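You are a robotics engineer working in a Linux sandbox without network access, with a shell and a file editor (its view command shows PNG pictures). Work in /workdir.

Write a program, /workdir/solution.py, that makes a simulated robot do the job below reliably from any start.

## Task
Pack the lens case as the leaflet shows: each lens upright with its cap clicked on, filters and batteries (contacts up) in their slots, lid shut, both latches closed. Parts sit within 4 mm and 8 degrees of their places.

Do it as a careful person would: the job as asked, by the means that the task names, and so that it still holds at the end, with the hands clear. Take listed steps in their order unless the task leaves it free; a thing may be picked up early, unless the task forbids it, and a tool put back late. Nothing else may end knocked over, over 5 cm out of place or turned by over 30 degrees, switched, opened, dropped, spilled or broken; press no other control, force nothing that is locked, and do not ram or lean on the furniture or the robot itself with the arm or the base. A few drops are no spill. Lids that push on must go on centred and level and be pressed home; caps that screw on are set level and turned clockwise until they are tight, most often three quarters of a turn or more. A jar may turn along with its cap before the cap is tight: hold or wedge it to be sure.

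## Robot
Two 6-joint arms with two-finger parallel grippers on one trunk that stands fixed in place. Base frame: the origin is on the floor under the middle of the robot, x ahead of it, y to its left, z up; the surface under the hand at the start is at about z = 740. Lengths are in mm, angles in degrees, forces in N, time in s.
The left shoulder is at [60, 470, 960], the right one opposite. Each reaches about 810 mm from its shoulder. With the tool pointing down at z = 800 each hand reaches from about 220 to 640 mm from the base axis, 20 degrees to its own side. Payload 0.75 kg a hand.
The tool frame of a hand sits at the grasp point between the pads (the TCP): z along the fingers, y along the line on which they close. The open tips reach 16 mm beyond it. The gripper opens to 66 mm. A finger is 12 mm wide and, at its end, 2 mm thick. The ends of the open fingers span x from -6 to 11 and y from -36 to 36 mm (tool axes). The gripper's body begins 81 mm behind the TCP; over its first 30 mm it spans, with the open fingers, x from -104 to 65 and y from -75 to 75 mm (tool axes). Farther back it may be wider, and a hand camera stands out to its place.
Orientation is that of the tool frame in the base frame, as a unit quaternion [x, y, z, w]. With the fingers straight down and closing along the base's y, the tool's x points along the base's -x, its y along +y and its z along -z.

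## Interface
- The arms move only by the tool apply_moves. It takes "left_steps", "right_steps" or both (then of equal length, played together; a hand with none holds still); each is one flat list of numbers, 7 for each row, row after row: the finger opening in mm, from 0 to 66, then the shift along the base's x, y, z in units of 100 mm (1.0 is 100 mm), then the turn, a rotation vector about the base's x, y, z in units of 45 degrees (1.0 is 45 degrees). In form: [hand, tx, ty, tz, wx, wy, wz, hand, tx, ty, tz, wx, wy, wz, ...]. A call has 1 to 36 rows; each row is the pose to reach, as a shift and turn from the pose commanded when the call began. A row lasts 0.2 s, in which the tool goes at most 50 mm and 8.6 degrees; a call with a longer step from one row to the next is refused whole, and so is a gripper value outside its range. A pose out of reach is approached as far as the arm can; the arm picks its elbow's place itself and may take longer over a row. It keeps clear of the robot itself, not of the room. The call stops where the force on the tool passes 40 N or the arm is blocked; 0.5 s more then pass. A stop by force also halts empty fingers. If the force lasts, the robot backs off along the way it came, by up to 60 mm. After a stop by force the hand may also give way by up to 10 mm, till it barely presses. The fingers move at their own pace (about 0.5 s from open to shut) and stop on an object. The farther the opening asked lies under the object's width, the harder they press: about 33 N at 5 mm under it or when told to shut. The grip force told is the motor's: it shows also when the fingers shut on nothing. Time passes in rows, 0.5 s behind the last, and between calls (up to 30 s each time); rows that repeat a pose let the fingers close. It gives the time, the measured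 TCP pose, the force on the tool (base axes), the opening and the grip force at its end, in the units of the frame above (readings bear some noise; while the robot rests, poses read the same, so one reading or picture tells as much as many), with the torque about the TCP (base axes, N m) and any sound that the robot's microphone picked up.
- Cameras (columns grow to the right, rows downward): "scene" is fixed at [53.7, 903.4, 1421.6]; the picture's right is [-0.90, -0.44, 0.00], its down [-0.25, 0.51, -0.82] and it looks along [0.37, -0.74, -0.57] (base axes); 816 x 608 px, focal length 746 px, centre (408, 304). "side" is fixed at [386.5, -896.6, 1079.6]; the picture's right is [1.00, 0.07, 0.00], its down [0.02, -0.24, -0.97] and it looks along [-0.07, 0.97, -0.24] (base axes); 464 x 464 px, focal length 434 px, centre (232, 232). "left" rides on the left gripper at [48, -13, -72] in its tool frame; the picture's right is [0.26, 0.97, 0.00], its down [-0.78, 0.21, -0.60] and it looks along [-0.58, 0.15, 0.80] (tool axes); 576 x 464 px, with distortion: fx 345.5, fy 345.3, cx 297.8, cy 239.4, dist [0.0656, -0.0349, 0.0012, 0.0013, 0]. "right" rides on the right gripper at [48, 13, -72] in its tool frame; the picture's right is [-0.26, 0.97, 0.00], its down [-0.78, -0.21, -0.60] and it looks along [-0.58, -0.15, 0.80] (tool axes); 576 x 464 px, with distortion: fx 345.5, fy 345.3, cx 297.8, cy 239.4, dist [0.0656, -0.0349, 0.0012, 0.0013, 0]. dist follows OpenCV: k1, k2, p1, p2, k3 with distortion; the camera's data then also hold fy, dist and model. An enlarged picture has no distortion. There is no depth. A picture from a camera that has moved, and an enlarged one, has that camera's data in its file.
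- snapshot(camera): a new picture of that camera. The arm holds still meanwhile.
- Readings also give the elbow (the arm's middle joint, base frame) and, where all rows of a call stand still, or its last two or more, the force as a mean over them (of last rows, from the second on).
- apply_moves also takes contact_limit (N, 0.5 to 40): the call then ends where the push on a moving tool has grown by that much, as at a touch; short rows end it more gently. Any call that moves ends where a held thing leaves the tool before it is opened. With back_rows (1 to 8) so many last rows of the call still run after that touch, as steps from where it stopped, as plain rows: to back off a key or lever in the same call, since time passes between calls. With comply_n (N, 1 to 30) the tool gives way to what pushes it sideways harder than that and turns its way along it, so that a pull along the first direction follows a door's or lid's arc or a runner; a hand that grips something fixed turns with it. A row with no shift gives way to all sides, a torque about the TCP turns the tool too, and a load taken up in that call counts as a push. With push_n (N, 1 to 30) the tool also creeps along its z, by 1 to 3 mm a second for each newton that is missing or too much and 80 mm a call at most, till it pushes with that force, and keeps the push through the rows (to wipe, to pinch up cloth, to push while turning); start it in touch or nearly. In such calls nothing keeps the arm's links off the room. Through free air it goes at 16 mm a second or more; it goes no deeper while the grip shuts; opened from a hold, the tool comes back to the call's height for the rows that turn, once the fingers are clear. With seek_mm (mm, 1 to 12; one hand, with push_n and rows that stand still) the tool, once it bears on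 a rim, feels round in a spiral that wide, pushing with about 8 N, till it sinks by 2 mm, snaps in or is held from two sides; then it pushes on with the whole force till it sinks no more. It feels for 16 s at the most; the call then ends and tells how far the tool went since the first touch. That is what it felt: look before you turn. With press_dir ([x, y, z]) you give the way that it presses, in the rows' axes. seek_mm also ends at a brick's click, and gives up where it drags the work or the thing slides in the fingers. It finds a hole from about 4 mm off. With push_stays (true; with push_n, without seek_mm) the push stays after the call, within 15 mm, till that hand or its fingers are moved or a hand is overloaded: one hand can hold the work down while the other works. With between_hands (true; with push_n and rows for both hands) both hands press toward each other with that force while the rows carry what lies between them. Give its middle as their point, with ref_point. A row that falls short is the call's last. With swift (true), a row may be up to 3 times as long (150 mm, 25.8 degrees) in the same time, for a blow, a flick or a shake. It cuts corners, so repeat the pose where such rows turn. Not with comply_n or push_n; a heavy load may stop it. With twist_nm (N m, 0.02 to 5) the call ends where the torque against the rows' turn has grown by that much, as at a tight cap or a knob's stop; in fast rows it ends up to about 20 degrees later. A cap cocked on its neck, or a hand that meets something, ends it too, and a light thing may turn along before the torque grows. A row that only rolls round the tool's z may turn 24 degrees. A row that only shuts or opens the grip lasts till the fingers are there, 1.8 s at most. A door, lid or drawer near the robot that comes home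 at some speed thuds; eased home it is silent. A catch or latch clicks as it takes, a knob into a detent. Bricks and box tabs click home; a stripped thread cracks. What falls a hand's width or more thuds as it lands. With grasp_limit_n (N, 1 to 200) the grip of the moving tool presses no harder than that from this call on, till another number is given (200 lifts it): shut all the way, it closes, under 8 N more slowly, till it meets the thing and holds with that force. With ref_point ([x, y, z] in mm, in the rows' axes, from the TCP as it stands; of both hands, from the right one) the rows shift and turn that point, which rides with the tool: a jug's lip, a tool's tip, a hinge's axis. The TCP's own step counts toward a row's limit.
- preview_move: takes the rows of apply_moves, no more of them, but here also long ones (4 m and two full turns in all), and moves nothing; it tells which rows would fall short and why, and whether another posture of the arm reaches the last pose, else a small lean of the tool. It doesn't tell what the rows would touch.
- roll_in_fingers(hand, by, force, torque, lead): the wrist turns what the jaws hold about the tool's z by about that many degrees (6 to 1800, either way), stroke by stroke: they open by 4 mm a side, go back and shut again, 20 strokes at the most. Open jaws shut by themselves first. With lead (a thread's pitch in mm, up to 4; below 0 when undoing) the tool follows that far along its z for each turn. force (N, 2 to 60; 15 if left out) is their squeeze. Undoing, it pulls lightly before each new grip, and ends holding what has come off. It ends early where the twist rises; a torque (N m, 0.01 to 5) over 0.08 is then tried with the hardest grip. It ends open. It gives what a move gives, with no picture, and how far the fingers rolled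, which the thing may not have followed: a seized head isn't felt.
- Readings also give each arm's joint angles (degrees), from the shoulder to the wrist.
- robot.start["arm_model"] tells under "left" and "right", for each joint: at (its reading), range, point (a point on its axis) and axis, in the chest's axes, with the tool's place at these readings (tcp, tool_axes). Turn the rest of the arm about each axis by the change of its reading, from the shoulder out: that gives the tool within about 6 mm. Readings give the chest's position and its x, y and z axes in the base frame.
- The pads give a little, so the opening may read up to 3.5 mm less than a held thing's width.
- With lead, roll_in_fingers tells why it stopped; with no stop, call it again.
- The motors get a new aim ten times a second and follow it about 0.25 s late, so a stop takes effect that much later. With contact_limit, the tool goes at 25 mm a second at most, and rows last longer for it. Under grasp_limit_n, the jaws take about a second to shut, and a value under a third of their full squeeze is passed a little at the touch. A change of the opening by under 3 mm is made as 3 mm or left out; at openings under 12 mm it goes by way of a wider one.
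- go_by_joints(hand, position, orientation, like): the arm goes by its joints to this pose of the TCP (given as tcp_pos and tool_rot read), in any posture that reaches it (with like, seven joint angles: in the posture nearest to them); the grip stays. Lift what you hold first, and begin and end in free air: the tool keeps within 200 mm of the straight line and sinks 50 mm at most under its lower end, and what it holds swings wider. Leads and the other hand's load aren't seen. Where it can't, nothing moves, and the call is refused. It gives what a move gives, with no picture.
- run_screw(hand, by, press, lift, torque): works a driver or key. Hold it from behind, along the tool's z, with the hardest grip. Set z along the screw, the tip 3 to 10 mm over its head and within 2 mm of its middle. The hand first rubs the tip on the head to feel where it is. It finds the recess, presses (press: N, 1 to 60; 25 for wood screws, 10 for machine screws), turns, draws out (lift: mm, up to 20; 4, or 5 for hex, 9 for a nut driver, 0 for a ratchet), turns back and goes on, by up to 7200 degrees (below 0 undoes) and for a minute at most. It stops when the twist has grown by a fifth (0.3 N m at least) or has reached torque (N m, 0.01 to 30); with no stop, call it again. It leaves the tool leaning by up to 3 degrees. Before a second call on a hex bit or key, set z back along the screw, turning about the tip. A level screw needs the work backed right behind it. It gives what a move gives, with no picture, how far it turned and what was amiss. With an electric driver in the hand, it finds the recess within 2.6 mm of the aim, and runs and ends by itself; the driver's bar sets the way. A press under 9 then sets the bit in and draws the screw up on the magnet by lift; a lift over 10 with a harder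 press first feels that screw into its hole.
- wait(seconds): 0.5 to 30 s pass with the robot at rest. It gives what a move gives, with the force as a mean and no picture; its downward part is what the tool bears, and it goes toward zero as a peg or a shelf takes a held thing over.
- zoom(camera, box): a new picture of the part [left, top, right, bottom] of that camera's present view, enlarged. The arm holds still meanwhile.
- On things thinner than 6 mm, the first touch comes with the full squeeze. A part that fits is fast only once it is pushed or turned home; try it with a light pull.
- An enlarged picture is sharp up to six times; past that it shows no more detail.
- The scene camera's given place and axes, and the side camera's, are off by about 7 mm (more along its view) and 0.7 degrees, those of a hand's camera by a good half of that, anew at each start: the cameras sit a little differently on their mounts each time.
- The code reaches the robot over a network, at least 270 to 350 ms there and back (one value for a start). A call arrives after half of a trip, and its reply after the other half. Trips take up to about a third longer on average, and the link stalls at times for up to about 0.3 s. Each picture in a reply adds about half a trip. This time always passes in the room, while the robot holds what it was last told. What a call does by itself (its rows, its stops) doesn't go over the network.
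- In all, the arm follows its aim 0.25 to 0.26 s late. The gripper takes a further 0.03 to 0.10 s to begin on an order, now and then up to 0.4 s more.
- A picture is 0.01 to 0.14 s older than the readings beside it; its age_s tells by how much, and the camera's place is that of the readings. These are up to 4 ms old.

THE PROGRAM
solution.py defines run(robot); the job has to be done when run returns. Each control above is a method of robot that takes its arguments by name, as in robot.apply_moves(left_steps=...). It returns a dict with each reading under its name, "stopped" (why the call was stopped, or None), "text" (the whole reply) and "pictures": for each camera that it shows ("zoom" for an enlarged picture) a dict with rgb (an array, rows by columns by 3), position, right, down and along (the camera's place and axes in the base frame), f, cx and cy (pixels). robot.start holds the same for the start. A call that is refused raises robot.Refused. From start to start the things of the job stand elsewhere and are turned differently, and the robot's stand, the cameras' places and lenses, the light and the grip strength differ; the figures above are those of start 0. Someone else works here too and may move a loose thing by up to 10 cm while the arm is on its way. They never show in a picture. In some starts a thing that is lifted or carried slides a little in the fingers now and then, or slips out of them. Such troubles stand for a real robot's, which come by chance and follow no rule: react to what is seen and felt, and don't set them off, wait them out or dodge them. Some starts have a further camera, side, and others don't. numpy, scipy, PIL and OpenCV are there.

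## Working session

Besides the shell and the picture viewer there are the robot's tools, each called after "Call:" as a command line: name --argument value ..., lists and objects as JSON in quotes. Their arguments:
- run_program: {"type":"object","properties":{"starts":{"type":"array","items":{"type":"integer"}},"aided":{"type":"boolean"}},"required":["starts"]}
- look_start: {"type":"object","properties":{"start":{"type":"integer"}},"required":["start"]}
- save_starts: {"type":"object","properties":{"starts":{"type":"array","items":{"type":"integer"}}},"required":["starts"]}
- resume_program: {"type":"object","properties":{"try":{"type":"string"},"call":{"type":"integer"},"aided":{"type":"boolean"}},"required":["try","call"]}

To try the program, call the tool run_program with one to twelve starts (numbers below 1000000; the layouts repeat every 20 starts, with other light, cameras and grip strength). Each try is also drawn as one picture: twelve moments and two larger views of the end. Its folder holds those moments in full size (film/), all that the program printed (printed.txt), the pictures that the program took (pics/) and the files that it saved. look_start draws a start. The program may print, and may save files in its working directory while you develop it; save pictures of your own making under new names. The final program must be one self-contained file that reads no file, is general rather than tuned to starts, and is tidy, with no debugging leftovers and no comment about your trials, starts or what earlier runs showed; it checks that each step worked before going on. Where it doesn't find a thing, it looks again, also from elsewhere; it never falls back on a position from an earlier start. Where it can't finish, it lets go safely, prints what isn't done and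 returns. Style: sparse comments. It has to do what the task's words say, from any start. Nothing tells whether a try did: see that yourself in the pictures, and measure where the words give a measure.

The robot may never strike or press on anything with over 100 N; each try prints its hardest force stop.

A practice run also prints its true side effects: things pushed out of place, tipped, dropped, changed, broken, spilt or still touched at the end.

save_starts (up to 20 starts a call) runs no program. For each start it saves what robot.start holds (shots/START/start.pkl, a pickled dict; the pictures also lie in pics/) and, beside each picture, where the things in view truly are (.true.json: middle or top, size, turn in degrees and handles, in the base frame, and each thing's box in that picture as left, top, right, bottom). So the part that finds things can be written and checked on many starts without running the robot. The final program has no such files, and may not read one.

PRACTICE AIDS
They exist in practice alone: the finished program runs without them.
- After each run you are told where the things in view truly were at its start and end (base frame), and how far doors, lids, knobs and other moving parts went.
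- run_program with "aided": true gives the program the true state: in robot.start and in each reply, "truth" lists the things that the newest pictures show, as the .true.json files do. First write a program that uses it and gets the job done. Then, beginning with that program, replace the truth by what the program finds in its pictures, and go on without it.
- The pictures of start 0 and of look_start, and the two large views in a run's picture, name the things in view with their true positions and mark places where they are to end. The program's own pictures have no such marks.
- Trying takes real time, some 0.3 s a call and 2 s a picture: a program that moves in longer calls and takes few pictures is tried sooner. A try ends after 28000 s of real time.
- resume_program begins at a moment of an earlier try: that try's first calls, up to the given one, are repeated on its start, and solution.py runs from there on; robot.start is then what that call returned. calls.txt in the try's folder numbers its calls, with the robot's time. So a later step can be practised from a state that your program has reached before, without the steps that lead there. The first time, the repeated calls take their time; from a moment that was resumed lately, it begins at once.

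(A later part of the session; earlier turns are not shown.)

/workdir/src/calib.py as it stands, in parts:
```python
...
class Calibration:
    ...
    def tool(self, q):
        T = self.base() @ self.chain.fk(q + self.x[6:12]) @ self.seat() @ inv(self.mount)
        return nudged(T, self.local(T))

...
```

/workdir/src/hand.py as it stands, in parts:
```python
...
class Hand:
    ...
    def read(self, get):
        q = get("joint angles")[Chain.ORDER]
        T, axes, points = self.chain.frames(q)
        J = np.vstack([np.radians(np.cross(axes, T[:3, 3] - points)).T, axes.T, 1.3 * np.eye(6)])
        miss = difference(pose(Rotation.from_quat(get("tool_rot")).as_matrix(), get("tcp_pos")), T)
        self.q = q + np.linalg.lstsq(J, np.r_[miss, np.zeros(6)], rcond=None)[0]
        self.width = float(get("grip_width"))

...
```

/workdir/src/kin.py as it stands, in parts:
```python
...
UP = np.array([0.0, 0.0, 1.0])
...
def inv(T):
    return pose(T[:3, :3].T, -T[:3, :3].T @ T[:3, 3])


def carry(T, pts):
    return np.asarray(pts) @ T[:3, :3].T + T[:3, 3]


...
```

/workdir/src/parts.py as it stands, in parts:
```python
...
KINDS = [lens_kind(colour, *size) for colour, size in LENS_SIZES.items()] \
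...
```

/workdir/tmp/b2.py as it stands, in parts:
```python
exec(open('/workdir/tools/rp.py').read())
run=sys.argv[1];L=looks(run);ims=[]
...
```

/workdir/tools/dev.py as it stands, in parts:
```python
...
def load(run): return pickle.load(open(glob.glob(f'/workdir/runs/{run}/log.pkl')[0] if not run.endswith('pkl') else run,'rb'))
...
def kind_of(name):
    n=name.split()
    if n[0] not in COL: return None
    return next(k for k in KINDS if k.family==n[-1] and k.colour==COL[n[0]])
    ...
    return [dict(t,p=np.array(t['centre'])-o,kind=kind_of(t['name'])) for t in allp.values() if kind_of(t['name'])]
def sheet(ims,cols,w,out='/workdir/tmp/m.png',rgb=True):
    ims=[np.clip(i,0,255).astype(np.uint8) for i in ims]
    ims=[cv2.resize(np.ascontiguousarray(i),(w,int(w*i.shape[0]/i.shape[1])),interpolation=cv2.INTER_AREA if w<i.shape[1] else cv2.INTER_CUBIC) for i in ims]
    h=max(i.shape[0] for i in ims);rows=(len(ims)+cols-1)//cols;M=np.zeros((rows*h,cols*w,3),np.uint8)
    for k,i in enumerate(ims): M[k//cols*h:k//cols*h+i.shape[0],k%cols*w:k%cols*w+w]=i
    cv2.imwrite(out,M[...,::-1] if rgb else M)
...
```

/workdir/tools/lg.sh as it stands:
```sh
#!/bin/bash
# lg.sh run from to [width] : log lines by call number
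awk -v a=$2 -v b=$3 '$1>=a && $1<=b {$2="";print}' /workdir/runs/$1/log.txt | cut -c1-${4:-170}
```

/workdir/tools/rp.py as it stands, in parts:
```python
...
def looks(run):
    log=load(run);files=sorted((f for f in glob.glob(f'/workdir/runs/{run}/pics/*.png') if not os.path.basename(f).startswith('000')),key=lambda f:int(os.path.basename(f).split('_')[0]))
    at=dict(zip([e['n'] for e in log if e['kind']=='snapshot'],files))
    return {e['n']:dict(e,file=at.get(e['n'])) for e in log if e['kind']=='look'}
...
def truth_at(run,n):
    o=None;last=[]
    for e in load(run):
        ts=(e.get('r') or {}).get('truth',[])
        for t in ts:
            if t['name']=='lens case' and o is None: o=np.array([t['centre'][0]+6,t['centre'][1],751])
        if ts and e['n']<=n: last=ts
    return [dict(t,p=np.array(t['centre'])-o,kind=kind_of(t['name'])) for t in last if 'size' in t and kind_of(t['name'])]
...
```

```bash
cd /workdir; cat tools/dev.py | head -60; cat tmp/b2.py; cat > tmp/v.py <<'E'
import sys
exec(open('/workdir/tools/rp.py').read())
run=sys.argv[1];L=looks(run)
ims=[]
for n in map(int,sys.argv[2:]):
    im=np.array(Image.open(L[n]['file']).convert('RGB'));im=(255*(im/255)**0.7).astype(np.uint8).copy()
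    cv2.putText(im,str(n),(8,24),0,0.8,(255,255,0),2);ims.append(im)
while len(ims)%3: ims.append(np.zeros_like(ims[0]))
Image.fromarray(np.vstack([np.hstack(ims[i:i+3]) for i in range(0,len(ims),3)])).save('/workdir/tmp/m.png')
E
python3 tmp/v.py 028_start25 171 174 180 185 192 194
python3 - <<'E'
exec(open('/workdir/tools/rp.py').read())
for n in (171,174,176,180,185,188,192,194,196,198):
    print(n,[(t['name'],t['p'].tolist(),t['tilt']) for t in truth_at('028_start25',n) if t['name'].startswith('normal')])
E
```

```text
import sys,pickle,glob,json,os,time
sys.path[:0]=['/workdir/src','/workdir/tools']
import numpy as np,cv2
np.set_printoptions(precision=2,suppress=True,linewidth=170)
from parts import *
def load(run): return pickle.load(open(glob.glob(f'/workdir/runs/{run}/log.pkl')[0] if not run.endswith('pkl') else run,'rb'))
def views(run):
    log=load(run);out=[];pic=None
    for e in log:
        if e['kind']=='snapshot': pic=list(e['r']['pictures'].values())[0]
        elif e.get('what')=='view':
            v=View(pic);v.T=e['T'];v.note=e;v.tag='';v.name='';v.width=e['width'];v.mount=e['mount'];out.append(v)
            v.blind=v.cover([carry(v.T@inv(v.mount),c) for c in finger_hulls(v.width)],4)
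        elif e.get('what') in('survey','close'): out[-1].tag=e['what'];out[-1].name=e.get('name','')
    return out
COL={'wide':'green','normal':'blue','portrait':'yellow','long':'red','amber':'amber','daylight':'blue','dense':'grey','camera':''}
def kind_of(name):
    n=name.split()
    if n[0] not in COL: return None
    return next(k for k in KINDS if k.family==n[-1] and k.colour==COL[n[0]])
def truths(run):
    log=load(run);allp={}
    for e in log:
        for t in (e.get('r') or {}).get('truth',[]):
            if 'size' in t: allp[(t['name'],round(t['centre'][0]/25),round(t['centre'][1]/25))]=t
    c=[t for t in allp.values() if t['name']=='lens case'][0]['centre'];o=np.array([c[0]+6,c[1],751])
    return [dict(t,p=np.array(t['centre'])-o,kind=kind_of(t['name'])) for t in allp.values() if kind_of(t['name'])]
def sheet(ims,cols,w,out='/workdir/tmp/m.png',rgb=True):
    ims=[np.clip(i,0,255).astype(np.uint8) for i in ims]
    ims=[cv2.resize(np.ascontiguousarray(i),(w,int(w*i.shape[0]/i.shape[1])),interpolation=cv2.INTER_AREA if w<i.shape[1] else cv2.INTER_CUBIC) for i in ims]
    h=max(i.shape[0] for i in ims);rows=(len(ims)+cols-1)//cols;M=np.zeros((rows*h,cols*w,3),np.uint8)
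    for k,i in enumerate(ims): M[k//cols*h:k//cols*h+i.shape[0],k%cols*w:k%cols*w+w]=i
    cv2.imwrite(out,M[...,::-1] if rgb else M)
def overlay(v,items,c=None,half=100,z=3,text='',gamma=0.6):
    """items: (kind,T); crop round pixel c"""
    im=(255*(np.clip(v.img,0,255)/255)**gamma).astype(np.uint8)
    if c is None: o=np.zeros(2);im=cv2.resize(im,None,fx=z,fy=z,interpolation=cv2.INTER_CUBIC)
    else:
        c=np.round(c);o=c-half;im=cv2.resize(cv2.getRectSubPix(im,(2*half+1,)*2,tuple(map(float,c))),None,fx=z,fy=z,interpolation=cv2.INTER_CUBIC)
    for k,T in items:
        P=carry(T,k.contour.seen_from(carry(inv(T),v.eye)).P);ok=v.sees(P)
        for p,g in zip((v.project(P)-o+0.5)*z-0.5,ok): cv2.circle(im,tuple(np.round(p*4).astype(int).tolist()),4,(0,255,255) if g else (255,0,255),-1,cv2.LINE_AA,2)
    cv2.putText(im,text,(2,16),0,0.6,(255,255,0),1)
    return im
from search import *
def white_of(v,solids,case=np.eye(4)):
    P=np.stack(np.meshgrid(np.arange(-98,150,19.7),np.arange(-368,370,19.9),[0.]),-1).reshape(-1,3)
    P=P[v.sees(P,solids)]
    x=log_colour(sample(v.img,v.project(P)))
    if len(x)<8: return None,len(x)
    top=x[x[:,2]>np.percentile(x[:,2],45)]
    return np.median(top,0),len(x)
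I=np.eye(4)
exec(open('/workdir/tools/rp.py').read())
run=sys.argv[1];L=looks(run);ims=[]
for n in map(int,sys.argv[3:]):
    e=L[n];v=view_at(run,e);k=int(sys.argv[2]);T=e['parts'][k]
    tr=[t for t in truth_at(run,n) if t['kind'] is KINDS[k]];tr=min(tr,key=lambda t:np.linalg.norm(t['p']-T[:3,3]))
    tool=e['T']@inv(e['mount']);H=inv(tool)@T
    print(n,show(T),'true',tr['p'],tr['tilt'],'held',H[:3,3],np.degrees(rotvec(H[:3,:3])).round(0))
    ims.append(overlay(v,[(KINDS[k],T)],v.project(T[:3,3]),130,2,text=str(n),gamma=0.7))
sheet(ims,3,520)
171 [('normal lens', [29.0, 40.0, 36.0], 0), ('normal lens cap', [40.0, -191.0, 53.0], 0)]
174 [('normal lens', [29.0, 40.0, 36.0], 0), ('normal lens cap', [31.0, 43.0, 91.0], 1)]
176 [('normal lens', [29.0, 40.0, 36.0], 0), ('normal lens cap', [32.0, 44.0, 70.0], 1)]
180 [('normal lens', [29.0, 40.0, 36.0], 0), ('normal lens cap', [31.0, 44.0, 69.0], 1)]
185 [('normal lens', [29.0, 41.0, 36.0], 0), ('normal lens cap', [31.0, 45.0, 68.0], 7)]
188 [('normal lens', [29.0, 41.0, 36.0], 0), ('normal lens cap', [31.0, 45.0, 68.0], 7)]
192 [('normal lens', [27.0, 41.0, 76.0], 1), ('normal lens cap', [30.0, 45.0, 108.0], 6)]
194 [('normal lens', [-23.0, 73.0, 85.0], 1), ('normal lens cap', [-20.0, 76.0, 118.0], 8)]
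196 [('normal lens', [22.0, 34.0, 68.0], 10), ('normal lens cap', [30.0, 41.0, 99.0], 0)]
198 [('normal lens', [25.0, 37.0, 66.0], 20), ('normal lens cap', [35.0, 48.0, 97.0], 7)]
```

View /workdir/tmp/m.png

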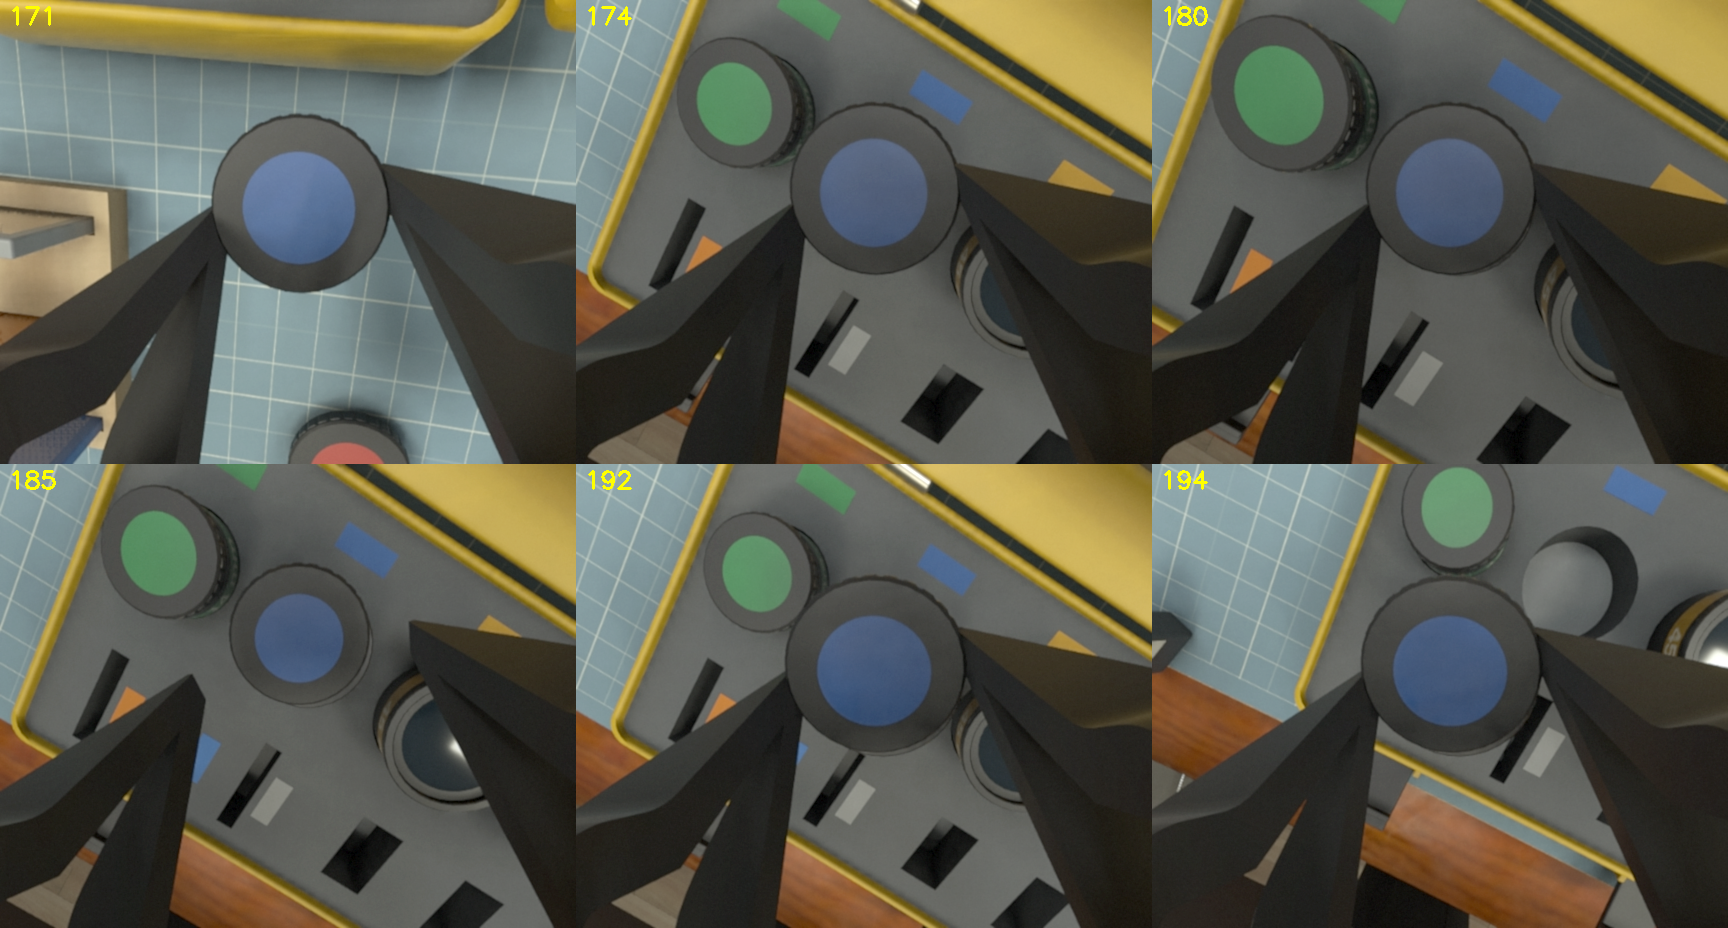

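```bash
cd /workdir; cat src/parts.py; cat src/plan.py
```

```text
import numpy as np
from calib import *

# Colours as (log red/green, log blue/green, log brightness) against the mat's: middle and spread.
COLOURS = {"black": [((0.2, -0.1, -0.95), (0.06, 0.07, 0.38)), ((0.04, -0.02, -1.5), (0.13, 0.12, 0.42)),
                     ((0.43, -0.27, -1.75), (0.15, 0.12, 0.28))],
           "green": [((-0.25, -0.4, -0.3), (0.13, 0.11, 0.4)), ((-0.5, -0.6, -0.65), (0.13, 0.12, 0.45))],
           "blue": [((-0.06, 0.28, -0.3), (0.1, 0.09, 0.5)), ((-0.25, 0.38, -0.7), (0.13, 0.11, 0.45))],
           "yellow": [((0.43, -0.95, -0.15), (0.07, 0.35, 0.45)), ((0.24, -1.05, 0.05), (0.07, 0.3, 0.15))],
           "red": [((0.95, -0.16, -0.35), (0.22, 0.08, 0.5))],
           "amber": [((0.7, -0.85, -0.35), (0.1, 0.27, 0.5))],
           "grey": [((0.19, -0.13, -0.2), (0.05, 0.06, 0.42)), ((0.33, -0.3, -0.65), (0.05, 0.06, 0.25))],
           "gold": [((0.34, -0.5, -0.25), (0.06, 0.18, 0.4))],
           "mat": [((0, 0, -0.1), (0.045, 0.045, 0.35))], "foam": [((0.18, -0.08, -0.33), (0.05, 0.05, 0.12))]}
COLOUR_INDEX = {name: k for k, name in enumerate(COLOURS)}


def log_colour(rgb):
    c = np.log(rgb + 2.5)
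    return np.stack([c[..., 0] - c[..., 1], c[..., 2] - c[..., 1], np.log(rgb.mean(-1) + 2.5)], -1)


def mat_colour(view, case, solids):
    """How the mat's colour comes out in a picture, judged by what it shows of the mat and the foam; or None."""
    mat = np.stack(np.meshgrid(np.arange(-98, 150, 19.7), np.arange(-368, 370, 19.9), [0.0]), -1).reshape(-1, 3)
    foam = carry(case, [(x, y, FOAM + 0.5) for x in (-81, -13, 81) for y in range(-130, 131, 10)])
    colours = np.vstack([log_colour(sample(view.img, view.project(P[view.sees(P, solids)]))) - offset
                         for P, offset in ((mat, 0), (foam, np.array(COLOURS["foam"][0][0])))])
    if len(colours) < 16:
        return None
    return np.median(colours[colours[:, 2] >= np.percentile(colours[:, 2], 45)], 0)


def colour_maps(view, white, case):
    """For each colour and pixel, at half size and with a border: +1 where it has that colour, -1 where not, 0 unseen."""
    x = log_colour(cv2.resize(view.img, None, fx=0.5, fy=0.5, interpolation=cv2.INTER_AREA)) - np.float32(white)
    near = np.array([np.max([np.exp(-0.5 * np.sum(((x - np.float32(m)) / np.float32(s)) ** 2, -1)) for m, s in blobs], 0)
                     for blobs in COLOURS.values()])
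    foam = near[-1] * view.cover([FOAM_SOLID.moved(case).points(100)])[::2, ::2]
    rivals = near[-2] + foam * np.isin(list(COLOURS), ("black", "grey"))[:, None, None] + 0.1
    maps = (2.2 * near / (near + rivals) - 1)[:-2] * (1 - view.blind[::2, ::2])
    return np.pad(np.float32(maps), ((0, 0), (1, 1), (1, 1)))


class Kind:
    """The shape and the looks of a part; its z points up when it is packed, its x is its thinnest way."""

    def __init__(self, family, colour, half, body, paint, contour):
        self.family, self.colour, self.half, self.contour = family, colour, np.array(half, float), contour
        self.round = family in ("lens", "cap")
        self.solid = Solid(np.eye(4), half, self.round)
        self.mass = 8 * np.prod(half) * 0.7e-6
        self.hull = self.solid.points(6)
        P, normals, area = self.skin()
        colours = np.array([COLOUR_INDEX[paint(p, n) or body] for p, n in zip(P, normals)])
        self.body = COLOUR_INDEX[body]
        halo = Contour().drum(half[0], -half[2], half[2], 14, 25) if self.round else Contour().box(self.half, 17)
        self.probes = np.float32(np.vstack([P, halo.all.P + 4.5 * unit(halo.a + halo.b)]))
        self.probe_colours = np.r_[colours, np.full(len(halo.a), self.body)]
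        self.facing = np.float32(normals * (area * np.where(colours == self.body, 1, 2.5))[:, None])
        self.halo = np.float32([halo.a, halo.b])

    def skin(self):
        """Points spread over the surface, with their normals and areas."""
        r, h, P, normals, area = self.half[0], self.half[2], [], [], []
        if self.round:
            rows = int(np.ceil(h / 5))
            for z in np.linspace(h - min(9, h / 2), 4 - h, rows) if rows > 2 else [1.5]:
                ring = circle((0, 0, z), r, 14)
                P, normals, area = P + [ring.P], normals + [ring.out], area + [np.full(14, 0.9 * r * h / rows)]
            for end in (UP, -UP):
                for share, n, part in ((0.2, 3, 0.12), (0.48, 9, 0.26), (0.8, 14, 0.62)):
                    P, normals = P + [circle(end * h, share * r, n).P], normals + [np.tile(end, (n, 1))]
                    area.append(np.full(n, np.pi * r * r * part / n))
        else:
            counts = np.ceil(self.half / 5)
            ticks = [((np.arange(n) + 0.5) * 2 / n - 1) * size for n, size in zip(counts, self.half)]
            for k, normal in enumerate(np.vstack([np.eye(3), -np.eye(3)])):
                face = [[normal[j] * self.half[j]] if j == k % 3 else ticks[j] for j in range(3)]
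                P.append(np.stack(np.meshgrid(*face), -1).reshape(-1, 3))
                normals.append(np.tile(normal, (len(P[-1]), 1)))
                area.append(np.full(len(P[-1]), np.prod(np.delete(2 * self.half / counts, k % 3))))
        return np.vstack(P), np.vstack(normals), np.concatenate(area)

    def evidence(self, view, R, p):
        """How well a picture's colours bear out poses with turns R and places p (-1 to 1), and the share in sight."""
        to_eye = np.float32(unit(np.einsum("hij,hi->hj", R, view.eye - p)))
        skin = np.maximum(to_eye @ self.facing.T, 0)
        halo = np.float32((to_eye @ self.halo[0].T) * (to_eye @ self.halo[1].T) < 0)
        weights = np.hstack([0.65 * skin / skin.sum(1, keepdims=True), -0.35 * halo / (halo.sum(1, keepdims=True) + 0.1)])
        C = view.T[:3, :3]
        Q = np.float32(C.T @ R) @ self.probes.T + np.float32((p - view.eye) @ C)[:, :, None]
        depth = np.maximum(Q[:, 2], 1)
        u, v = (np.clip(Q[:, k] / depth * np.float32(view.f[k] / 2) + np.float32(view.c[k] / 2 + 1.25), 0,
                        view.maps.shape[2 - k] - 1).astype(np.int32) for k in (0, 1))
        found = view.maps[self.probe_colours, v, u]
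        return np.sum(weights * found, 1), np.sum(np.abs(weights) * (found != 0), 1)


def lens_kind(colour, r, length):
    h = length / 2
    contour = Contour().drum(r - 0.3, 1.9 - h, h - 0.5, 48, 4)
    for z, side in ((h - 4.5, UP), (h - 16, -UP)):
        ring = circle((0, 0, z), r, 40)
        contour.mark(Outline(ring.P, ring.D, side, colour=TINT[colour]), ring.out)
    ring = circle((0, 0, 8.9 - h), r - 0.3, 30)
    contour.mark(Outline(ring.P, ring.D, UP, colour=GREY, ridge=True, weight=0.5), ring.out)
    contour.mark(circle((0, 0, h - 1.2), r - 3.0, 30, colour=-GREY, weight=0.5), UP)
    contour.mark(circle((0, 0, h - 3.8), r - 7.1, 40), UP)
    return Kind("lens", colour, (r, r, h), "black", lambda p, n: colour if h - 14 < p[2] < h - 4 else None, contour)


def cap_kind(colour, r):
    contour = Contour().drum(r, -2.2, 4.1, 48, 9).mark(circle((0, 0, 5.5), 0.62 * r, 48, colour=TINT[colour]), UP)
    return Kind("cap", colour, (r, r, 5.5), "black",
                lambda p, n: colour if n[2] > 0.5 and np.hypot(*p[:2]) < 0.6 * r else None, contour)


def filter_kind(colour):
    half = np.array([3.5, 25, 25])
    return Kind("filter", colour, half, colour, lambda p, n: None, Contour().box(half, 2.5, 1.2, 1, crease=0.6))


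def battery_kind():
    half = np.array([10.5, 19, 28])
    contour = Contour().box(half, 2.5, 3.0)
    for y in (-9, -3, 3, 9):
        contour.mark(rectangle((0, y, 28), 4.3 * X, 1.3 * Y, 2.5, 0.4, colour=TINT["yellow"]), UP)
    for face in (X, -X):
        contour.mark(rectangle(10.5 * face + 5.4 * UP, 15 * Y, 14 * UP, 3, colour=GREY), face)

    def paint(p, n):
        if n[2] > 0.5 and abs(p[0]) < 4 and abs(p[1]) < 10:
            return "gold"
        return "grey" if abs(n[0]) > 0.5 and abs(p[1]) < 15 and -9 < p[2] < 19 else None
    return Kind("battery", "", half, "black", paint, contour)


LENS_SIZES = {"green": (22.0, 50.0), "blue": (24.5, 56.0), "yellow": (27.0, 62.0), "red": (29.5, 68.0)}
KINDS = [lens_kind(colour, *size) for colour, size in LENS_SIZES.items()] \
    + [cap_kind(colour, size[0]) for colour, size in LENS_SIZES.items()] \
    + [filter_kind(colour) for colour in FILTER_SLOTS] + [battery_kind()] * 2


def refit(kind, views, T, cov, solids, reach=8.0, start=None):
    """A part's pose near T from its edges in the views; also the share of them that is matched, and that in sight."""
    info, B = np.linalg.inv(cov), T if start is None else start
    for far, scales in ((reach, np.geomspace(reach, 3, 5)), (4, [3, 2, 1.5, 1.5])):
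        links, sight = [], 0.0
        for view in views:
            whole = kind.contour.seen_from(carry(inv(B), view.eye))
            outline = whole[view.sees(carry(B, whole.P), solids)]
            links.append((Matches(view, outline, far, B), None, 0))
            sight += outline.weight.sum() / whole.weight.sum()
        (B,), _, scores = fit(links, [B], [T], info, scales)
    return B, sum(scores) / (sum(m.weight.sum() for m, _, _ in links) + 3), sight
import numpy as np
from hand import *
from search import *

PINCH = np.array([3.9, 0.0, 12.0])
RISE = 60.0


class Room:
    """Solids to keep clear of, and poses of the tool that there is no way to."""

    def __init__(self, solids, barred=()):
        self.solids, self.barred = solids, barred
        middle = np.array([s.T[:3, 3] for s in solids])
        reach = np.array([np.abs(s.T[:3, :3]) @ s.half for s in solids])
        self.low, self.high = middle - reach, middle + reach

    def gap(self, pts, far=30.0):
        near = np.maximum(self.low - pts.max(0), pts.min(0) - self.high).max(1) < far
        return min([far] + [self.solids[k].distance(pts).min() for k in np.flatnonzero(near)])


def tool_at(p, R, point=PINCH):
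    return pose(R, np.asarray(p, float) - R @ point)


def fingertip(p, R):
    """The pose with turn R in which the lowest corner of the shut fingers is at p."""
    return tool_at(p, R, TIP - 4.9 * np.clip(10 * R[2, 0], -1, 1) * X)


def body_points(hand, T, q):
    elbow, wrist = carry(hand.calib.base(), hand.chain.frames(q)[2][2:4])
    return np.vstack([carry(T, BODY), np.linspace(wrist, elbow, 8) - 32 * UP])


def posture(hand, T, spare=1):
    """Joint readings for a pose that leaves the joints room to work, or None; plans keep some to spare."""
    q = hand.calib.joints(T)
    if q is None or min(hand.chain.slack(q) - 4.5, q[4] - 11, (125 - abs(q[3])) / 3, (q[2] - 18) / 3) < 3 * spare:
        return None
    return q


def stance(hand, T, width, room, rise=RISE, spare=1):
    """How ill a pose suits the arm and its surroundings, coming down from above; infinite where it won't do."""
    q = posture(hand, T, spare)
    if q is None or posture(hand, shifted(T, rise * UP), spare) is None:
        return np.inf
    if any(angle_between(T, other) < 20 and np.linalg.norm(T[:2, 3] - other[:2, 3]) < 15 for other in room.barred):
        return np.inf
    fingers = carry(T, finger_points(width))
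    if room.gap(fingers, 1) < 2.3 * spare - 2:
        return np.inf
    body = body_points(hand, T, q)
    tips = room.gap(np.vstack([fingers + h * UP for h in (4, rise / 3, rise)]), 8)
    space = min(room.gap(body), room.gap(body + rise * UP))
    if tips < 0.2 + 1.3 * spare or space < 6 + 3 * spare:
        return np.inf
    return 8 / tips + 40 / (space - 5) + abs(q[3]) / 60 + 25 / min(q[4], 45) + 60 / min(q[2], 50) \
        + 4 / min(hand.chain.slack(q), 20)


def best_pose(hand, options, width, room, rise=25.0):
    """Of (pose, extra cost) pairs the pose that suits best and is not far to go, or None."""
    costs = [stance(hand, T, width, room, rise) + extra for T, extra in options]
    costs = [c + np.abs(posture(hand, T) - hand.q).max() / 120 if c < np.inf else c for c, (T, _) in zip(costs, options)]
    return options[np.argmin(costs)][0] if min(costs, default=np.inf) < np.inf else None


def vantage(hand, point, ahead, room, screens, headings=range(0, 360, 20), other_eye=None):
    """A pose with a point so far ahead in the camera's axes, seen from well above, but not as another eye sees it."""
    target = carry(hand.calib.mount, ahead)
    options = []
    for heading in headings:
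        for tilt in (5, 15, 25, 35, 45):
            T = tool_at(point, tool_rot(heading, tilt), target)
            eye = carry(T, hand.calib.mount[:3, 3])
            if room.gap(carry(T, finger_points(OPEN))) > 20 and not any(s.hides(eye, point[None])[0] for s in screens):
                ray = unit(eye - point)
                alike = 0 if other_eye is None else max(0, 0.5 - np.linalg.norm(ray - unit(other_eye - point)))
                options.append((T, 6 * (1 - ray[2]) + 10 * alike))
    return best_pose(hand, options, OPEN, room)


def route(hand, goal, room, above, cargo):
    """Joint path to the readings goal: up in the room, across in the room above, and down; cargo(T) gives points."""
    ends = [hand.T, hand.calib.tool(goal)]

    def gap(q, where):
        T = hand.calib.tool(q)
        return min(where.gap(cargo(T)), where.gap(body_points(hand, T, q)))

    def clear(path, where, need):
        return all(hand.chain.slack(q) > 3 and gap(q, where) > need for q in path)

    def climb(q, T, z):
        rise = z - T[2, 3]
        if rise < 5:
            return q[None]
        inward = unit((carry(hand.calib.base(), hand.chain.shoulder) - T[:3, 3]) * (1, 1, 0))
        for back in (0, 0.6, -0.4):
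            stops = [shifted(T, min(rise, 40) * UP), shifted(T, rise * UP + back * max(0, rise - 40) * inward)]
            try:
                path = hand.line(stops, q)
            except Setback:
                continue
            if path[:, 4].min() > 6 and clear(path[2::2], room, min(gap(q, room), 8) - 3):
                return path
        return None

    def across(a, b):
        return np.linspace(a, b, int(np.abs(a - b).max() / 4) + 2)

    def level(path):
        """The same way with the tool turning about the vertical, as far as the arm can."""
        poses = [hand.calib.tool(q) for q in path]
        yaw = np.unwrap([np.arctan2(T[1, 1], T[0, 1]) for T in poses])
        first, last = (pose(rot(-yaw[k] * UP) @ poses[k][:3, :3]) for k in (0, -1))
        for share in (1.0, 0.6):
            better = [hand.calib.joints(blend(T, pose(rot(a * UP) @ blend(first, last, s)[:3, :3], T[:3, 3]), share), q)
                      for T, q, a, s in zip(poses, path, yaw, np.linspace(0, 1, len(path)))]
            if all(q is not None and q[4] > 10 and hand.chain.slack(q) > 3 for q in better):
                return np.array(better)
        return path

    options = sorted(((z, pull) for z in (0, 100, 125, 150, 190, 240, 310) for pull in (0, 70, 150)),
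                     key=lambda o: sum(max(0, o[0] - T[2, 3]) for T in ends) + 1.2 * o[1])
    climbs, rng = {}, np.random.default_rng(0)
    for margin, detour in [(22, 0), (12, 0)] + [(10, 1)] * 6:
        for z, pull in options:
            if z not in climbs:
                climbs[z] = [climb(q, T, z) for q, T in zip((hand.q, goal), ends)]
            up, down = climbs[z]
            if up is None or down is None:
                continue
            middle = (up[-1] + down[-1]) / 2 + detour * rng.normal(size=6) * (12, 10, 15, 8, 10, 50)
            if pull:
                middle = hand.calib.joints(shifted(hand.calib.tool(middle), (-pull, 0, pull / 4)), middle)
                if middle is None:
                    continue
            over = np.vstack([across(up[-1], middle)[:-1], across(middle, down[-1])])
            over = level(over) if hand.load else over
            if clear(over[::-1], above, margin):
                return np.vstack([up[:-1], over, down[::-1][1:]])
    raise Setback("no clear way")


class Grip:
    """A way to hold a part: the tool's pose in the part's frame, the part's width between the pads, and a cost."""

    def __init__(self, G, width, cost=0.0):
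        self.G, self.width, self.cost = G, width, cost
        self.opening = min(OPEN, width + 14)


def grips_for(kind):
    h = kind.half[2]
    steep, flat = (0, 10, 20, 30, 38, 45, 53), (45, 60, 75, 90, 105, 120, 135)
    ways = {"lens": [(0, steep, (0, 0, h - 12), 0), (0, flat, (0, 0, 0), 1)],
            "cap": [(0, range(0, 81, 8), (0, 0, 2.8), 0)],
            "filter": [(0, steep[:4], (0, 0, 15), 0), (0, steep[4:], (-3.8, 0, 13), 1), (0, flat[1:4], (-2.5, 0, 0), 2),
                       (90, steep[:4], (0, 0, 15), 4)],
            "battery": [(side, pitches, (0, 0, z), cost + side / 90) for side in (0, 90)
                        for pitches, z, cost in ((steep, h - 12, 0), (flat, 0, 1))] + [(0, (127, 135, 142), (0, 0, 12 - h), 3)]}
    grips = []
    for side, pitches, pinch, cost in ways[kind.family]:
        for pitch in pitches:
            for spin in (0, 180):
                G = tool_at(pinch, tool_rot(side, pitch, spin))
                sides_unseen = kind.family != "cap" and np.hypot(*carry(G, (48, 0, -72))[:2]) < 36
                grips.append(Grip(G, 2 * kind.half[0 if side else 1],
                                  cost + (6 if kind.family == "filter" else 2) * sides_unseen + pitch / 12 * (kind.family == "cap")))
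    return grips


def symmetries(kind):
    if kind.round:
        return np.array([pose(rz(a)) for a in range(0, 360, 15)])
    return np.array([pose(rz(a) @ rx(b)) for a in (0, 180) for b in ((0, 90, 180, 270) if kind.family == "filter" else (0,))])


class Place:
    """A pose in which a part can be let go, how far it sinks into a hole there, and the place it then tips into."""

    def __init__(self, T, depth=0.0, rest=None):
        self.T, self.depth, self.rest = T, depth, rest or self


def holds(hands, kind, T, room, grips, spare=1):
    """For each hand and grip that can hold a part at T, the cost and the pose of the tool."""
    if kind.round and abs(T[2, 2]) < 0.999:
        side = unit(np.cross(UP, T[:3, 2]))
        T = pose(np.column_stack([np.cross(side, T[:3, 2]), side, T[:3, 2]]), T[:3, 3])
    found, turned = {}, T @ symmetries(kind)
    for grip in grips:
        tools = turned @ grip.G
        for tool in tools[(tools[:, 2, 2] < -0.4 - 0.09 * spare) & (np.abs(tools[:, 2, 1]) < 0.3 - 0.08 * spare)]:
            lean = 3 * (1 + tool[2, 2]) + 8 * abs(tool[2, 1])
            for hand in hands:
                cost = stance(hand, tool, grip.opening, room, RISE, spare) + lean + grip.cost / 2
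                if cost < found.get((hand, grip), (np.inf,))[0]:
                    found[hand, grip] = (cost, tool)
    return found


def prospects(hands, kind, goals, stops, room, grips):
    """The cost of getting a part to a goal from each stop, and from each hand's grip."""
    table = {place: holds(hands, kind, place.T, room, grips) for place in goals + stops}
    from_place, from_grip = dict.fromkeys(goals, 0.0), {}
    for _ in range(4):
        for place, rest in from_place.items():
            for key, (cost, _) in table[place].items():
                from_grip[key] = min(from_grip.get(key, np.inf), cost + rest)
        for place in stops:
            costs = [cost + from_grip[key] for key, (cost, _) in table[place.rest].items() if key in from_grip]
            if costs:
                from_place[place] = min(costs) + 5 + angle_between(place.T, place.rest.T) / 10
    return from_place, from_grip
```

```bash
cd /workdir; cat > tmp/e1.py <<'E'
exec(open('/workdir/tools/rp.py').read())
import glob
for d in sorted(glob.glob('/workdir/runs/02[678]_*')):
    run=os.path.basename(d)
    try: log=load(run)
    except Exception: continue
    o=None;prev=None;truth=None
    for e in log:
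        ts=(e.get('r') or {}).get('truth',[])
        for t in ts:
            if t['name']=='lens case' and o is None: o=np.array([t['centre'][0]+6,t['centre'][1],751])
        if e['kind']=='snapshot': truth=ts
        if e['kind']!='look': continue
        k=e['carried']
        if k is None or o is None: prev=None;continue
        T=e['parts'][k];tool=e['T']@inv(e['mount'])
        tr=[t for t in truth if 'size' in t and kind_of(t['name']) is KINDS[k]]
        if not tr: continue
        t=min(tr,key=lambda t:np.linalg.norm(t['centre']-o-T[:3,3]));p=np.array(t['centre'])-o
        h=carry(inv(tool),p);b=carry(inv(tool),T[:3,3]);g=tool[:3,:3].T@-UP
        if prev is not None and prev[0]==k and np.linalg.norm(h-prev[1])>2.8:
            print(run,e['n'],KINDS[k].family,'jump',(h-prev[1]).round(1),'grav',g.round(2),'tilt',prev[2],t['tilt'],'belief err',(b-h).round(1),'w',prev[3],e['width'])
        prev=(k,h,t['tilt'],e['width'])
E
python3 tmp/e1.py
```

```text
026_start10 309 filter jump [ 3.5 -0.   6.7] grav [0.5  0.   0.86] tilt 0 0 belief err [-0.5  0.7  0.3] w 49.2 48.9
026_start10 332 filter jump [ 1.8 -0.1  2.8] grav [0.36 0.   0.93] tilt 0 1 belief err [-0.3  0.3  0.6] w 49.2 49.2
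026_start18 440 battery jump [-0.   0.1  6.1] grav [ 0. -0.  1.] tilt 0 1 belief err [ 0.3  0.5 -0.5] w 37.2 37.2
026_start18 465 battery jump [-0.1 -0.1  4.3] grav [0.18 0.01 0.98] tilt 1 2 belief err [-0.1  0.4  0.3] w 37.2 37.2
026_start19 335 filter jump [ 2.9 -0.   2.4] grav [0.36 0.02 0.93] tilt 0 4 belief err [0.1 0.1 0. ] w 49.0 49.0
026_start4 77 lens jump [ 2.2 -0.   3.5] grav [0.51 0.01 0.86] tilt 1 1 belief err [ 0.4  0.  -1.2] w 47.6 48.0
026_start4 370 filter jump [ 0.2 -0.8  5. ] grav [-0.    0.01  1.  ] tilt 0 0 belief err [ 0.4  0.1 -0.8] w 49.1 49.1
026_start7 51 lens jump [0.5 1.3 3.1] grav [ 0.8  -0.01  0.6 ] tilt 89 0 belief err [ 0.4  0.1 -1.1] w 42.8 42.7
026_start7 381 filter jump [ 7.6  0.1 10.4] grav [ 0.51 -0.    0.86] tilt 0 1 belief err [-3.4 -0.5 -4.7] w 49.0 49.0
026_start7 438 filter jump [4.1 0.6 5.2] grav [0.51 0.   0.86] tilt 0 1 belief err [ 0.2 -0.2  0.3] w 49.0 49.0
027_start0 287 filter jump [ 2.1 -0.2  4.1] grav [0.34 0.   0.94] tilt 0 0 belief err [-0.6  0.3  1.1] w 49.1 49.1
027_start21 72 lens jump [-0.4  0.2  5.1] grav [-0.   -0.07  1.  ] tilt 90 88 belief err [-0.1 -0.6 -1. ] w 47.6 47.6
027_start21 169 cap jump [ 2.2 -0.4  2.6] grav [0.63 0.   0.78] tilt 1 3 belief err [-0.3 -0.   0.7] w 42.3 42.3
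027_start21 200 cap jump [-2.4  0.4  6.1] grav [-0.41  0.    0.91] tilt 0 3 belief err [ 0.5 -0.  -0.2] w 47.2 47.2
027_start21 320 filter jump [2.1 0.5 3.7] grav [0.36 0.   0.93] tilt 0 1 belief err [-0.9 -0.4  0.7] w 49.0 49.0
027_start21 351 filter jump [ 2.1 -0.1  2.8] grav [ 0.18 -0.    0.98] tilt 0 0 belief err [-0.9  0.3  1.4] w 49.0 49.0
027_start29 78 lens jump [ 2.5 -1.2  0.8] grav [ 0.52 -0.01  0.85] tilt 0 1 belief err [ 0.4  0.5 -0.8] w 47.6 47.6
027_start4 179 lens jump [ 2.8  0.1 -3.7] grav [ 0.54 -0.02  0.84] tilt 0 8 belief err [ 0.9 -0.  -0.5] w 58.1 57.7
027_start7 607 filter jump [3.2 0.8 3.8] grav [ 0.5  -0.    0.86] tilt 0 1 belief err [-0.3 -0.2  0.3] w 49.0 49.0
027_start7 609 filter jump [3.8 0.4 4.5] grav [0.49 0.   0.87] tilt 1 1 belief err [-0.7 -0.3  0.5] w 49.0 49.0
027_start7 672 filter jump [ 3.2 -0.1  4.8] grav [ 0.51 -0.    0.86] tilt 0 1 belief err [-0.4 -0.1 -0.3] w 49.0 49.0
028_start25 174 cap jump [ 1.1 -0.3  6.1] grav [-0.4   0.    0.92] tilt 0 1 belief err [-1.   0.3 -6. ] w 47.0 47.0
028_start25 491 battery jump [0.3 0.2 3.5] grav [ 0.35 -0.    0.94] tilt 0 1 belief err [ 0.4 -0.1  0.4] w 37.2 37.2
028_start38 205 cap jump [ 1.6 -0.3  2.9] grav [0.52 0.01 0.85] tilt 0 3 belief err [-0.3  0.7  0.2] w 47.2 47.2
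028_start7 300 filter jump [0.3 0.6 8.1] grav [0.06 0.01 1.  ] tilt 1 1 belief err [0.2 0.3 1.1] w 49.0 49.0
```

```bash
cd /workdir; bash tools/lg.sh 028_start25 499 575 190 | grep -v "hop miss" | awk '!s[substr($0,5,60)]++' | head -70; tail -22 runs/028_start25/log.txt | cut -c1-170
```

```text
499  look l 116 d1.3/0.3 case[-0.6, -0.6, 0.0] b0.89/-0.1/0.7
499  confirm e0.92 off [1.3, -0.3, 1.1] battery [-49.9, -99.6, 35.8] t0.2 true [-50.0, -100.0, 36.0] t0
499  DONE battery [-49.9, -99.6, 35.8] t0.2 true [-50.0, -100.0, 36.0] t0
500  travel l [-31.4, 79.4, 188.2] h100 t5 s0 miss [-0.2, 0.1, -2.4] cpu 0.0
501  look l 251 d0.4/0.0 case[-0.2, -0.4, 0.0] bl0.23/-0.2/0.6 bc0.82/0.5/0.9
502  travel l [-44.8, -48.4, 186.9] h0 t25 s0 miss [2.6, -0.1, 1.7] cpu 0.0
503  look l 146 d0.3/0.1 case[-0.3, -0.5, 0.0] bl0.35/-0.0/0.5
503  inspect ['blue cap'] [(np.float64(0.35), np.float64(0.5)), (np.float64(0.62), np.float64(1.1)), (np.float64(0.81), np.float64(1.9)), (np.float64(0.86), np.float64(2.0)), (np.float64(0.8
503  PACK blue cap [63.9, 119.2, 55.8] t34.6 true [64.0, 119.0, 56.0] t35
503  pick blue cap [63.9, 119.2, 55.8] t34.6 true [64.0, 119.0, 56.0] t35
503  plan 5 options 1 places cpu 0.3
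504  fingers 63 -> 63.3 at [-41.7, -49.5, 188.6]
505  travel l [57.1, 118.9, 101.9] h-3 t24 s0 miss [-0.4, -0.3, -0.7] cpu 0.0
506  look l 67 d0.2/0.1 case[-0.5, -0.6, 0.1] bl0.20/0.0/0.5 bc0.86/0.5/1.0
508  fingers 0 -> 47.3 at [56.6, 118.2, 68.3]
510  look l 65 d0.3/0.1 case[-0.2, -0.5, 0.0] bc0.88/0.6/0.9 bl0.28/0.1/0.4 w47.3 n2 blue cap [64.4, 117.7, 104.3] t36.3 true [64.0, 117.0, 104.0] t37
510  put at [28.5, 40.0, 67.9] [-0.0, 0.0, 1.0] depth 0.0
512  travel l [25.9, 52.6, 103.8] h-78 t57 s0 miss [2.0, -0.6, 2.1] cpu 0.5
513  look l 57 d0.3/0.0 case[-0.2, -0.7, -0.0] bc0.77/0.3/0.9 bc0.76/0.3/0.9 bc0.76/0.3/0.9 bc0.75/0.3/0.9 bc0.45/0.3/0.9 bc0.73/0.3/0.9 bc0.76/0.3/0.9 bc0.51/0.3/0.9 w47.0 n21 blue cap [30.
515  look l 51 d0.3/0.0 case[-0.1, -0.7, -0.0] bc0.19/0.4/0.9 bc0.19/0.4/0.9 bc0.17/0.4/0.9 bc0.35/0.4/0.9 bc0.15/0.3/0.9 bc0.50/0.4/0.9 bc0.20/0.4/0.9 bc0.22/0.3/0.9 w47.0 n21 blue cap [37.
517  look l 48 d0.1/0.1 case[-0.1, -0.8, -0.0] bc0.15/0.1/0.9 bc0.18/0.1/0.9 bc0.19/0.1/0.9 bc0.29/0.3/0.9 bc0.20/0.2/0.9 bc0.42/0.5/0.9 bc0.22/0.3/0.9 bc0.18/0.2/0.9 w47.0 n60 blue cap [37.
517  SETBACK ('it has turned in the fingers', ['pack', 'put'])
520  look l 86 d0.8/0.3 case[-0.2, -0.6, 0.0] bc0.70/0.3/0.9 bc0.70/0.3/0.9 bc0.70/0.3/0.9 bc0.70/0.3/0.9 bc0.15/0.3/0.9 bc0.26/0.4/0.8 bc0.42/0.4/0.9 bc0.39/0.4/0.9 w47.0 n21 blue cap [31.2
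520  plan 0 options 74 places cpu 10.1
520  plan 0 options 74 places cpu 10.4
520  SETBACK ('there is nowhere to put it', ['pack', 'put', 'destination'])
523  look l 123 d0.7/0.3 case[-0.3, -0.6, -0.0] bc0.64/0.4/0.9 bc0.66/0.4/0.9 bc0.64/0.4/0.9 bc0.68/0.4/0.9 bc0.23/0.3/0.9 bc0.26/0.4/0.8 bc0.42/0.4/0.9 bc0.36/0.3/0.9 w47.0 n22 blue cap [27
523  plan 0 options 74 places cpu 10.8
523  plan 0 options 74 places cpu 10.5
525  look l 117 d0.2/0.0 case[-0.3, -0.6, -0.0] bc0.66/0.4/0.9 bc0.67/0.4/0.9 bc0.66/0.4/0.9 bc0.70/0.4/0.9 bc0.25/0.2/0.9 bc0.27/0.3/0.8 bc0.62/0.4/0.9 bc0.40/0.4/0.9 w47.0 n22 blue cap [26
525  plan 0 options 74 places cpu 10.2
527  look l 118 d0.2/0.0 case[-0.3, -0.5, -0.0] bc0.67/0.4/0.9 bc0.67/0.4/0.9 bc0.67/0.4/0.9 bc0.70/0.4/0.9 bc0.22/0.4/0.9 bc0.26/0.3/0.8 bc0.43/0.3/0.9 bc0.38/0.4/0.9 w47.0 n22 blue cap [26
527  plan 0 options 74 places cpu 10.9
529  look l 118 d0.3/0.1 case[-0.3, -0.6, -0.0] bc0.68/0.3/0.9 bc0.69/0.3/0.9 bc0.69/0.3/0.9 bc0.70/0.3/0.9 bc0.24/0.3/0.9 bc0.28/0.3/0.8 bc0.43/0.4/0.9 bc0.42/0.4/0.9 w47.0 n22 blue cap [26
531  look l 123 d0.1/0.0 case[-0.2, -0.6, -0.0] bc0.67/0.4/0.9 bc0.69/0.4/0.9 bc0.67/0.4/0.9 bc0.70/0.4/0.9 bc0.25/0.3/0.9 bc0.26/0.3/0.8 bc0.42/0.3/0.9 bc0.43/0.4/0.9 w47.0 n22 blue cap [26
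533  look l 119 d0.2/0.0 case[-0.3, -0.6, -0.0] bc0.68/0.3/0.9 bc0.69/0.3/0.9 bc0.67/0.3/0.9 bc0.70/0.3/0.9 bc0.22/0.4/0.9 bc0.26/0.3/0.8 bc0.42/0.3/0.9 bc0.42/0.4/0.9 w47.0 n22 blue cap [26
535  look l 117 d0.1/0.0 case[-0.3, -0.6, -0.0] bc0.69/0.3/0.9 bc0.71/0.3/0.9 bc0.68/0.3/0.9 bc0.71/0.4/0.9 bc0.24/0.3/0.9 bc0.25/0.3/0.8 bc0.43/0.3/0.9 bc0.42/0.4/0.9 w47.0 n22 blue cap [26
535  plan 0 options 74 places cpu 10.6
537  look l 117 d0.0/0.0 case[-0.3, -0.6, -0.0] bc0.67/0.3/0.9 bc0.69/0.3/0.9 bc0.67/0.3/0.9 bc0.71/0.3/0.9 bc0.23/0.4/0.9 bc0.28/0.3/0.8 bc0.42/0.3/0.9 bc0.42/0.4/0.9 w47.0 n22 blue cap [26
537  plan 0 options 74 places cpu 11.0
539  look l 118 d0.1/0.0 case[-0.3, -0.6, -0.0] bc0.68/0.3/0.9 bc0.70/0.3/0.9 bc0.67/0.3/0.9 bc0.71/0.3/0.9 bc0.24/0.4/0.9 bc0.27/0.3/0.8 bc0.43/0.3/0.9 bc0.42/0.3/0.9 w47.0 n22 blue cap [26
541  look l 117 d0.0/0.0 case[-0.3, -0.6, -0.0] bc0.69/0.3/0.9 bc0.71/0.3/0.9 bc0.67/0.3/0.9 bc0.71/0.4/0.9 bc0.25/0.4/0.9 bc0.27/0.3/0.8 bc0.43/0.3/0.9 bc0.41/0.3/0.9 w47.0 n22 blue cap [26
541  plan 0 options 74 places cpu 9.7
543  look l 121 d0.0/0.0 case[-0.3, -0.5, -0.0] bc0.69/0.3/0.9 bc0.71/0.3/0.9 bc0.67/0.3/0.9 bc0.72/0.3/0.9 bc0.24/0.4/0.9 bc0.27/0.3/0.8 bc0.43/0.3/0.9 bc0.41/0.3/0.9 w47.0 n22 blue cap [26
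543  plan 0 options 74 places cpu 10.3
544  !! stops so far: 1, the hardest at 47 N | stopped in row 9 (left hand): the force on the tool changed by as much as was asked; the commanded pose now lies on the row's line,
545  fingers 63 -> 63.0 at [26.9, 50.0, 91.7]
545  SETBACK ('there is nowhere to put it', ['let_go', 'put', 'destination'])
548  fingers 66 -> 66.1 at [29.6, 49.2, 160.0]
549  look l 203 d0.3/0.0 case[-0.2, -0.5, 0.0]
550  travel l [-4.0, 65.2, 189.8] h-80 t15 s0 miss [7.2, -1.9, 43.5] cpu 0.1
551  look l 370 d0.4/0.1 case[-0.3, -0.4, -0.0]
552  travel l [-8.6, -29.1, 186.9] h-80 t25 s0 miss [6.0, -1.5, 36.7] cpu 0.0
553  look l 236 d0.7/0.1 case[-0.2, -0.5, -0.0]
553  inspect ['blue cap'] [(np.float64(0.78), np.float64(2.0)), (np.float64(0.76), np.float64(1.4)), (np.float64(0.89), np.float64(1.0)), (np.float64(0.82), np.float64(1.0)), (np.float64(0.7
553  PACK blue cap None true [21.0, 19.0, 76.0] t48
553  search blue cap None true [21.0, 19.0, 76.0] t48 [ 26.44594931 39.73777078 146.33487383]
554  travel l [51.6, 54.2, 209.4] h-80 t15 s0 miss [5.1, -3.4, 37.7] cpu 0.0
555  look l 425 d0.8/0.1 case[-0.3, -0.5, -0.0]
555  identify blue cap None true [21.0, 19.0, 76.0] t48
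556  travel l [5.4, 48.7, 209.4] h-80 t15 s0 miss [7.3, -2.5, 33.8] cpu 0.0
557  look l 376 d0.6/0.1 case[-0.3, -0.4, -0.0]
558  travel l [17.1, 85.1, 209.4] h-80 t15 s0 miss [5.6, -4.0, 35.5] cpu 0.0
559  look l 385 d0.2/0.1 case[-0.3, -0.5, -0.0]
560  travel l [-0.5, -50.5, 206.6] h-80 t25 s0 miss [6.8, -3.1, 36.9] cpu 0.0
561  look l 287 d0.5/0.0 case[-0.2, -0.5, 0.0]
562  travel l [-129.5, -49.8, 206.4] h-100 t5 s0 miss [6.5, -3.7, 33.4] cpu 0.0
563  look l 247 d0.7/0.1 case[-0.1, -0.8, 0.0]
564  travel l [-121.6, 129.9, 206.4] h-80 t5 s0 miss [4.7, -2.9, 38.1] cpu 0.0
565  look l 198 d0.2/0.1 case[-0.2, -0.7, -0.1]
  File "solution.py", line 2090, in inspect
    views = [self.view_of(carry(self.case, (-15, y, FOAM)), 230) for y in (60, -60)]
             ~~~~~~~~~~~~^^^^^^^^^^^^^^^^^^^^^^^^^^^^^^^^^^^^^^^
  File "solution.py", line 1689, in view_of
    self.use(hand)
    ~~~~~~~~^^^^^^
  File "solution.py", line 1553, in use
    self.travel(other, pose(tool_rot(0, 10, 180), (-80, 420 * other.sign, 260)))
    ~~~~~~~~~~~^^^^^^^^^^^^^^^^^^^^^^^^^^^^^^^^^^^^^^^^^^^^^^^^^^^^^^^^^^^^^^^^^
  File "solution.py", line 2269, in f
    r = old(self, *a, **kw)
  File "solution.py", line 1570, in travel
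    path = route(hand, down[0], self.room(*skip, extra=others), self.room(extra=[UNSEEN] + others),
                 lambda at: np.vstack([carry(at, body), carry(at, PINCH) + hanging]))
  File "solution.py", line 1395, in route
    raise Setback("no clear way")
<run_path>.Setback: no clear way

 646   1931  SETBACK ('no clear way', ['run', 'use', 'travel', 'route'])
 648   1938    fingers 66 -> 66.1 at [8.5, 67.2, 265.9]
 649   1938     look l 316 d0.1/0.1 case[-0.4, -0.2, -0.0]  
 649   1938 END cpu 633
```

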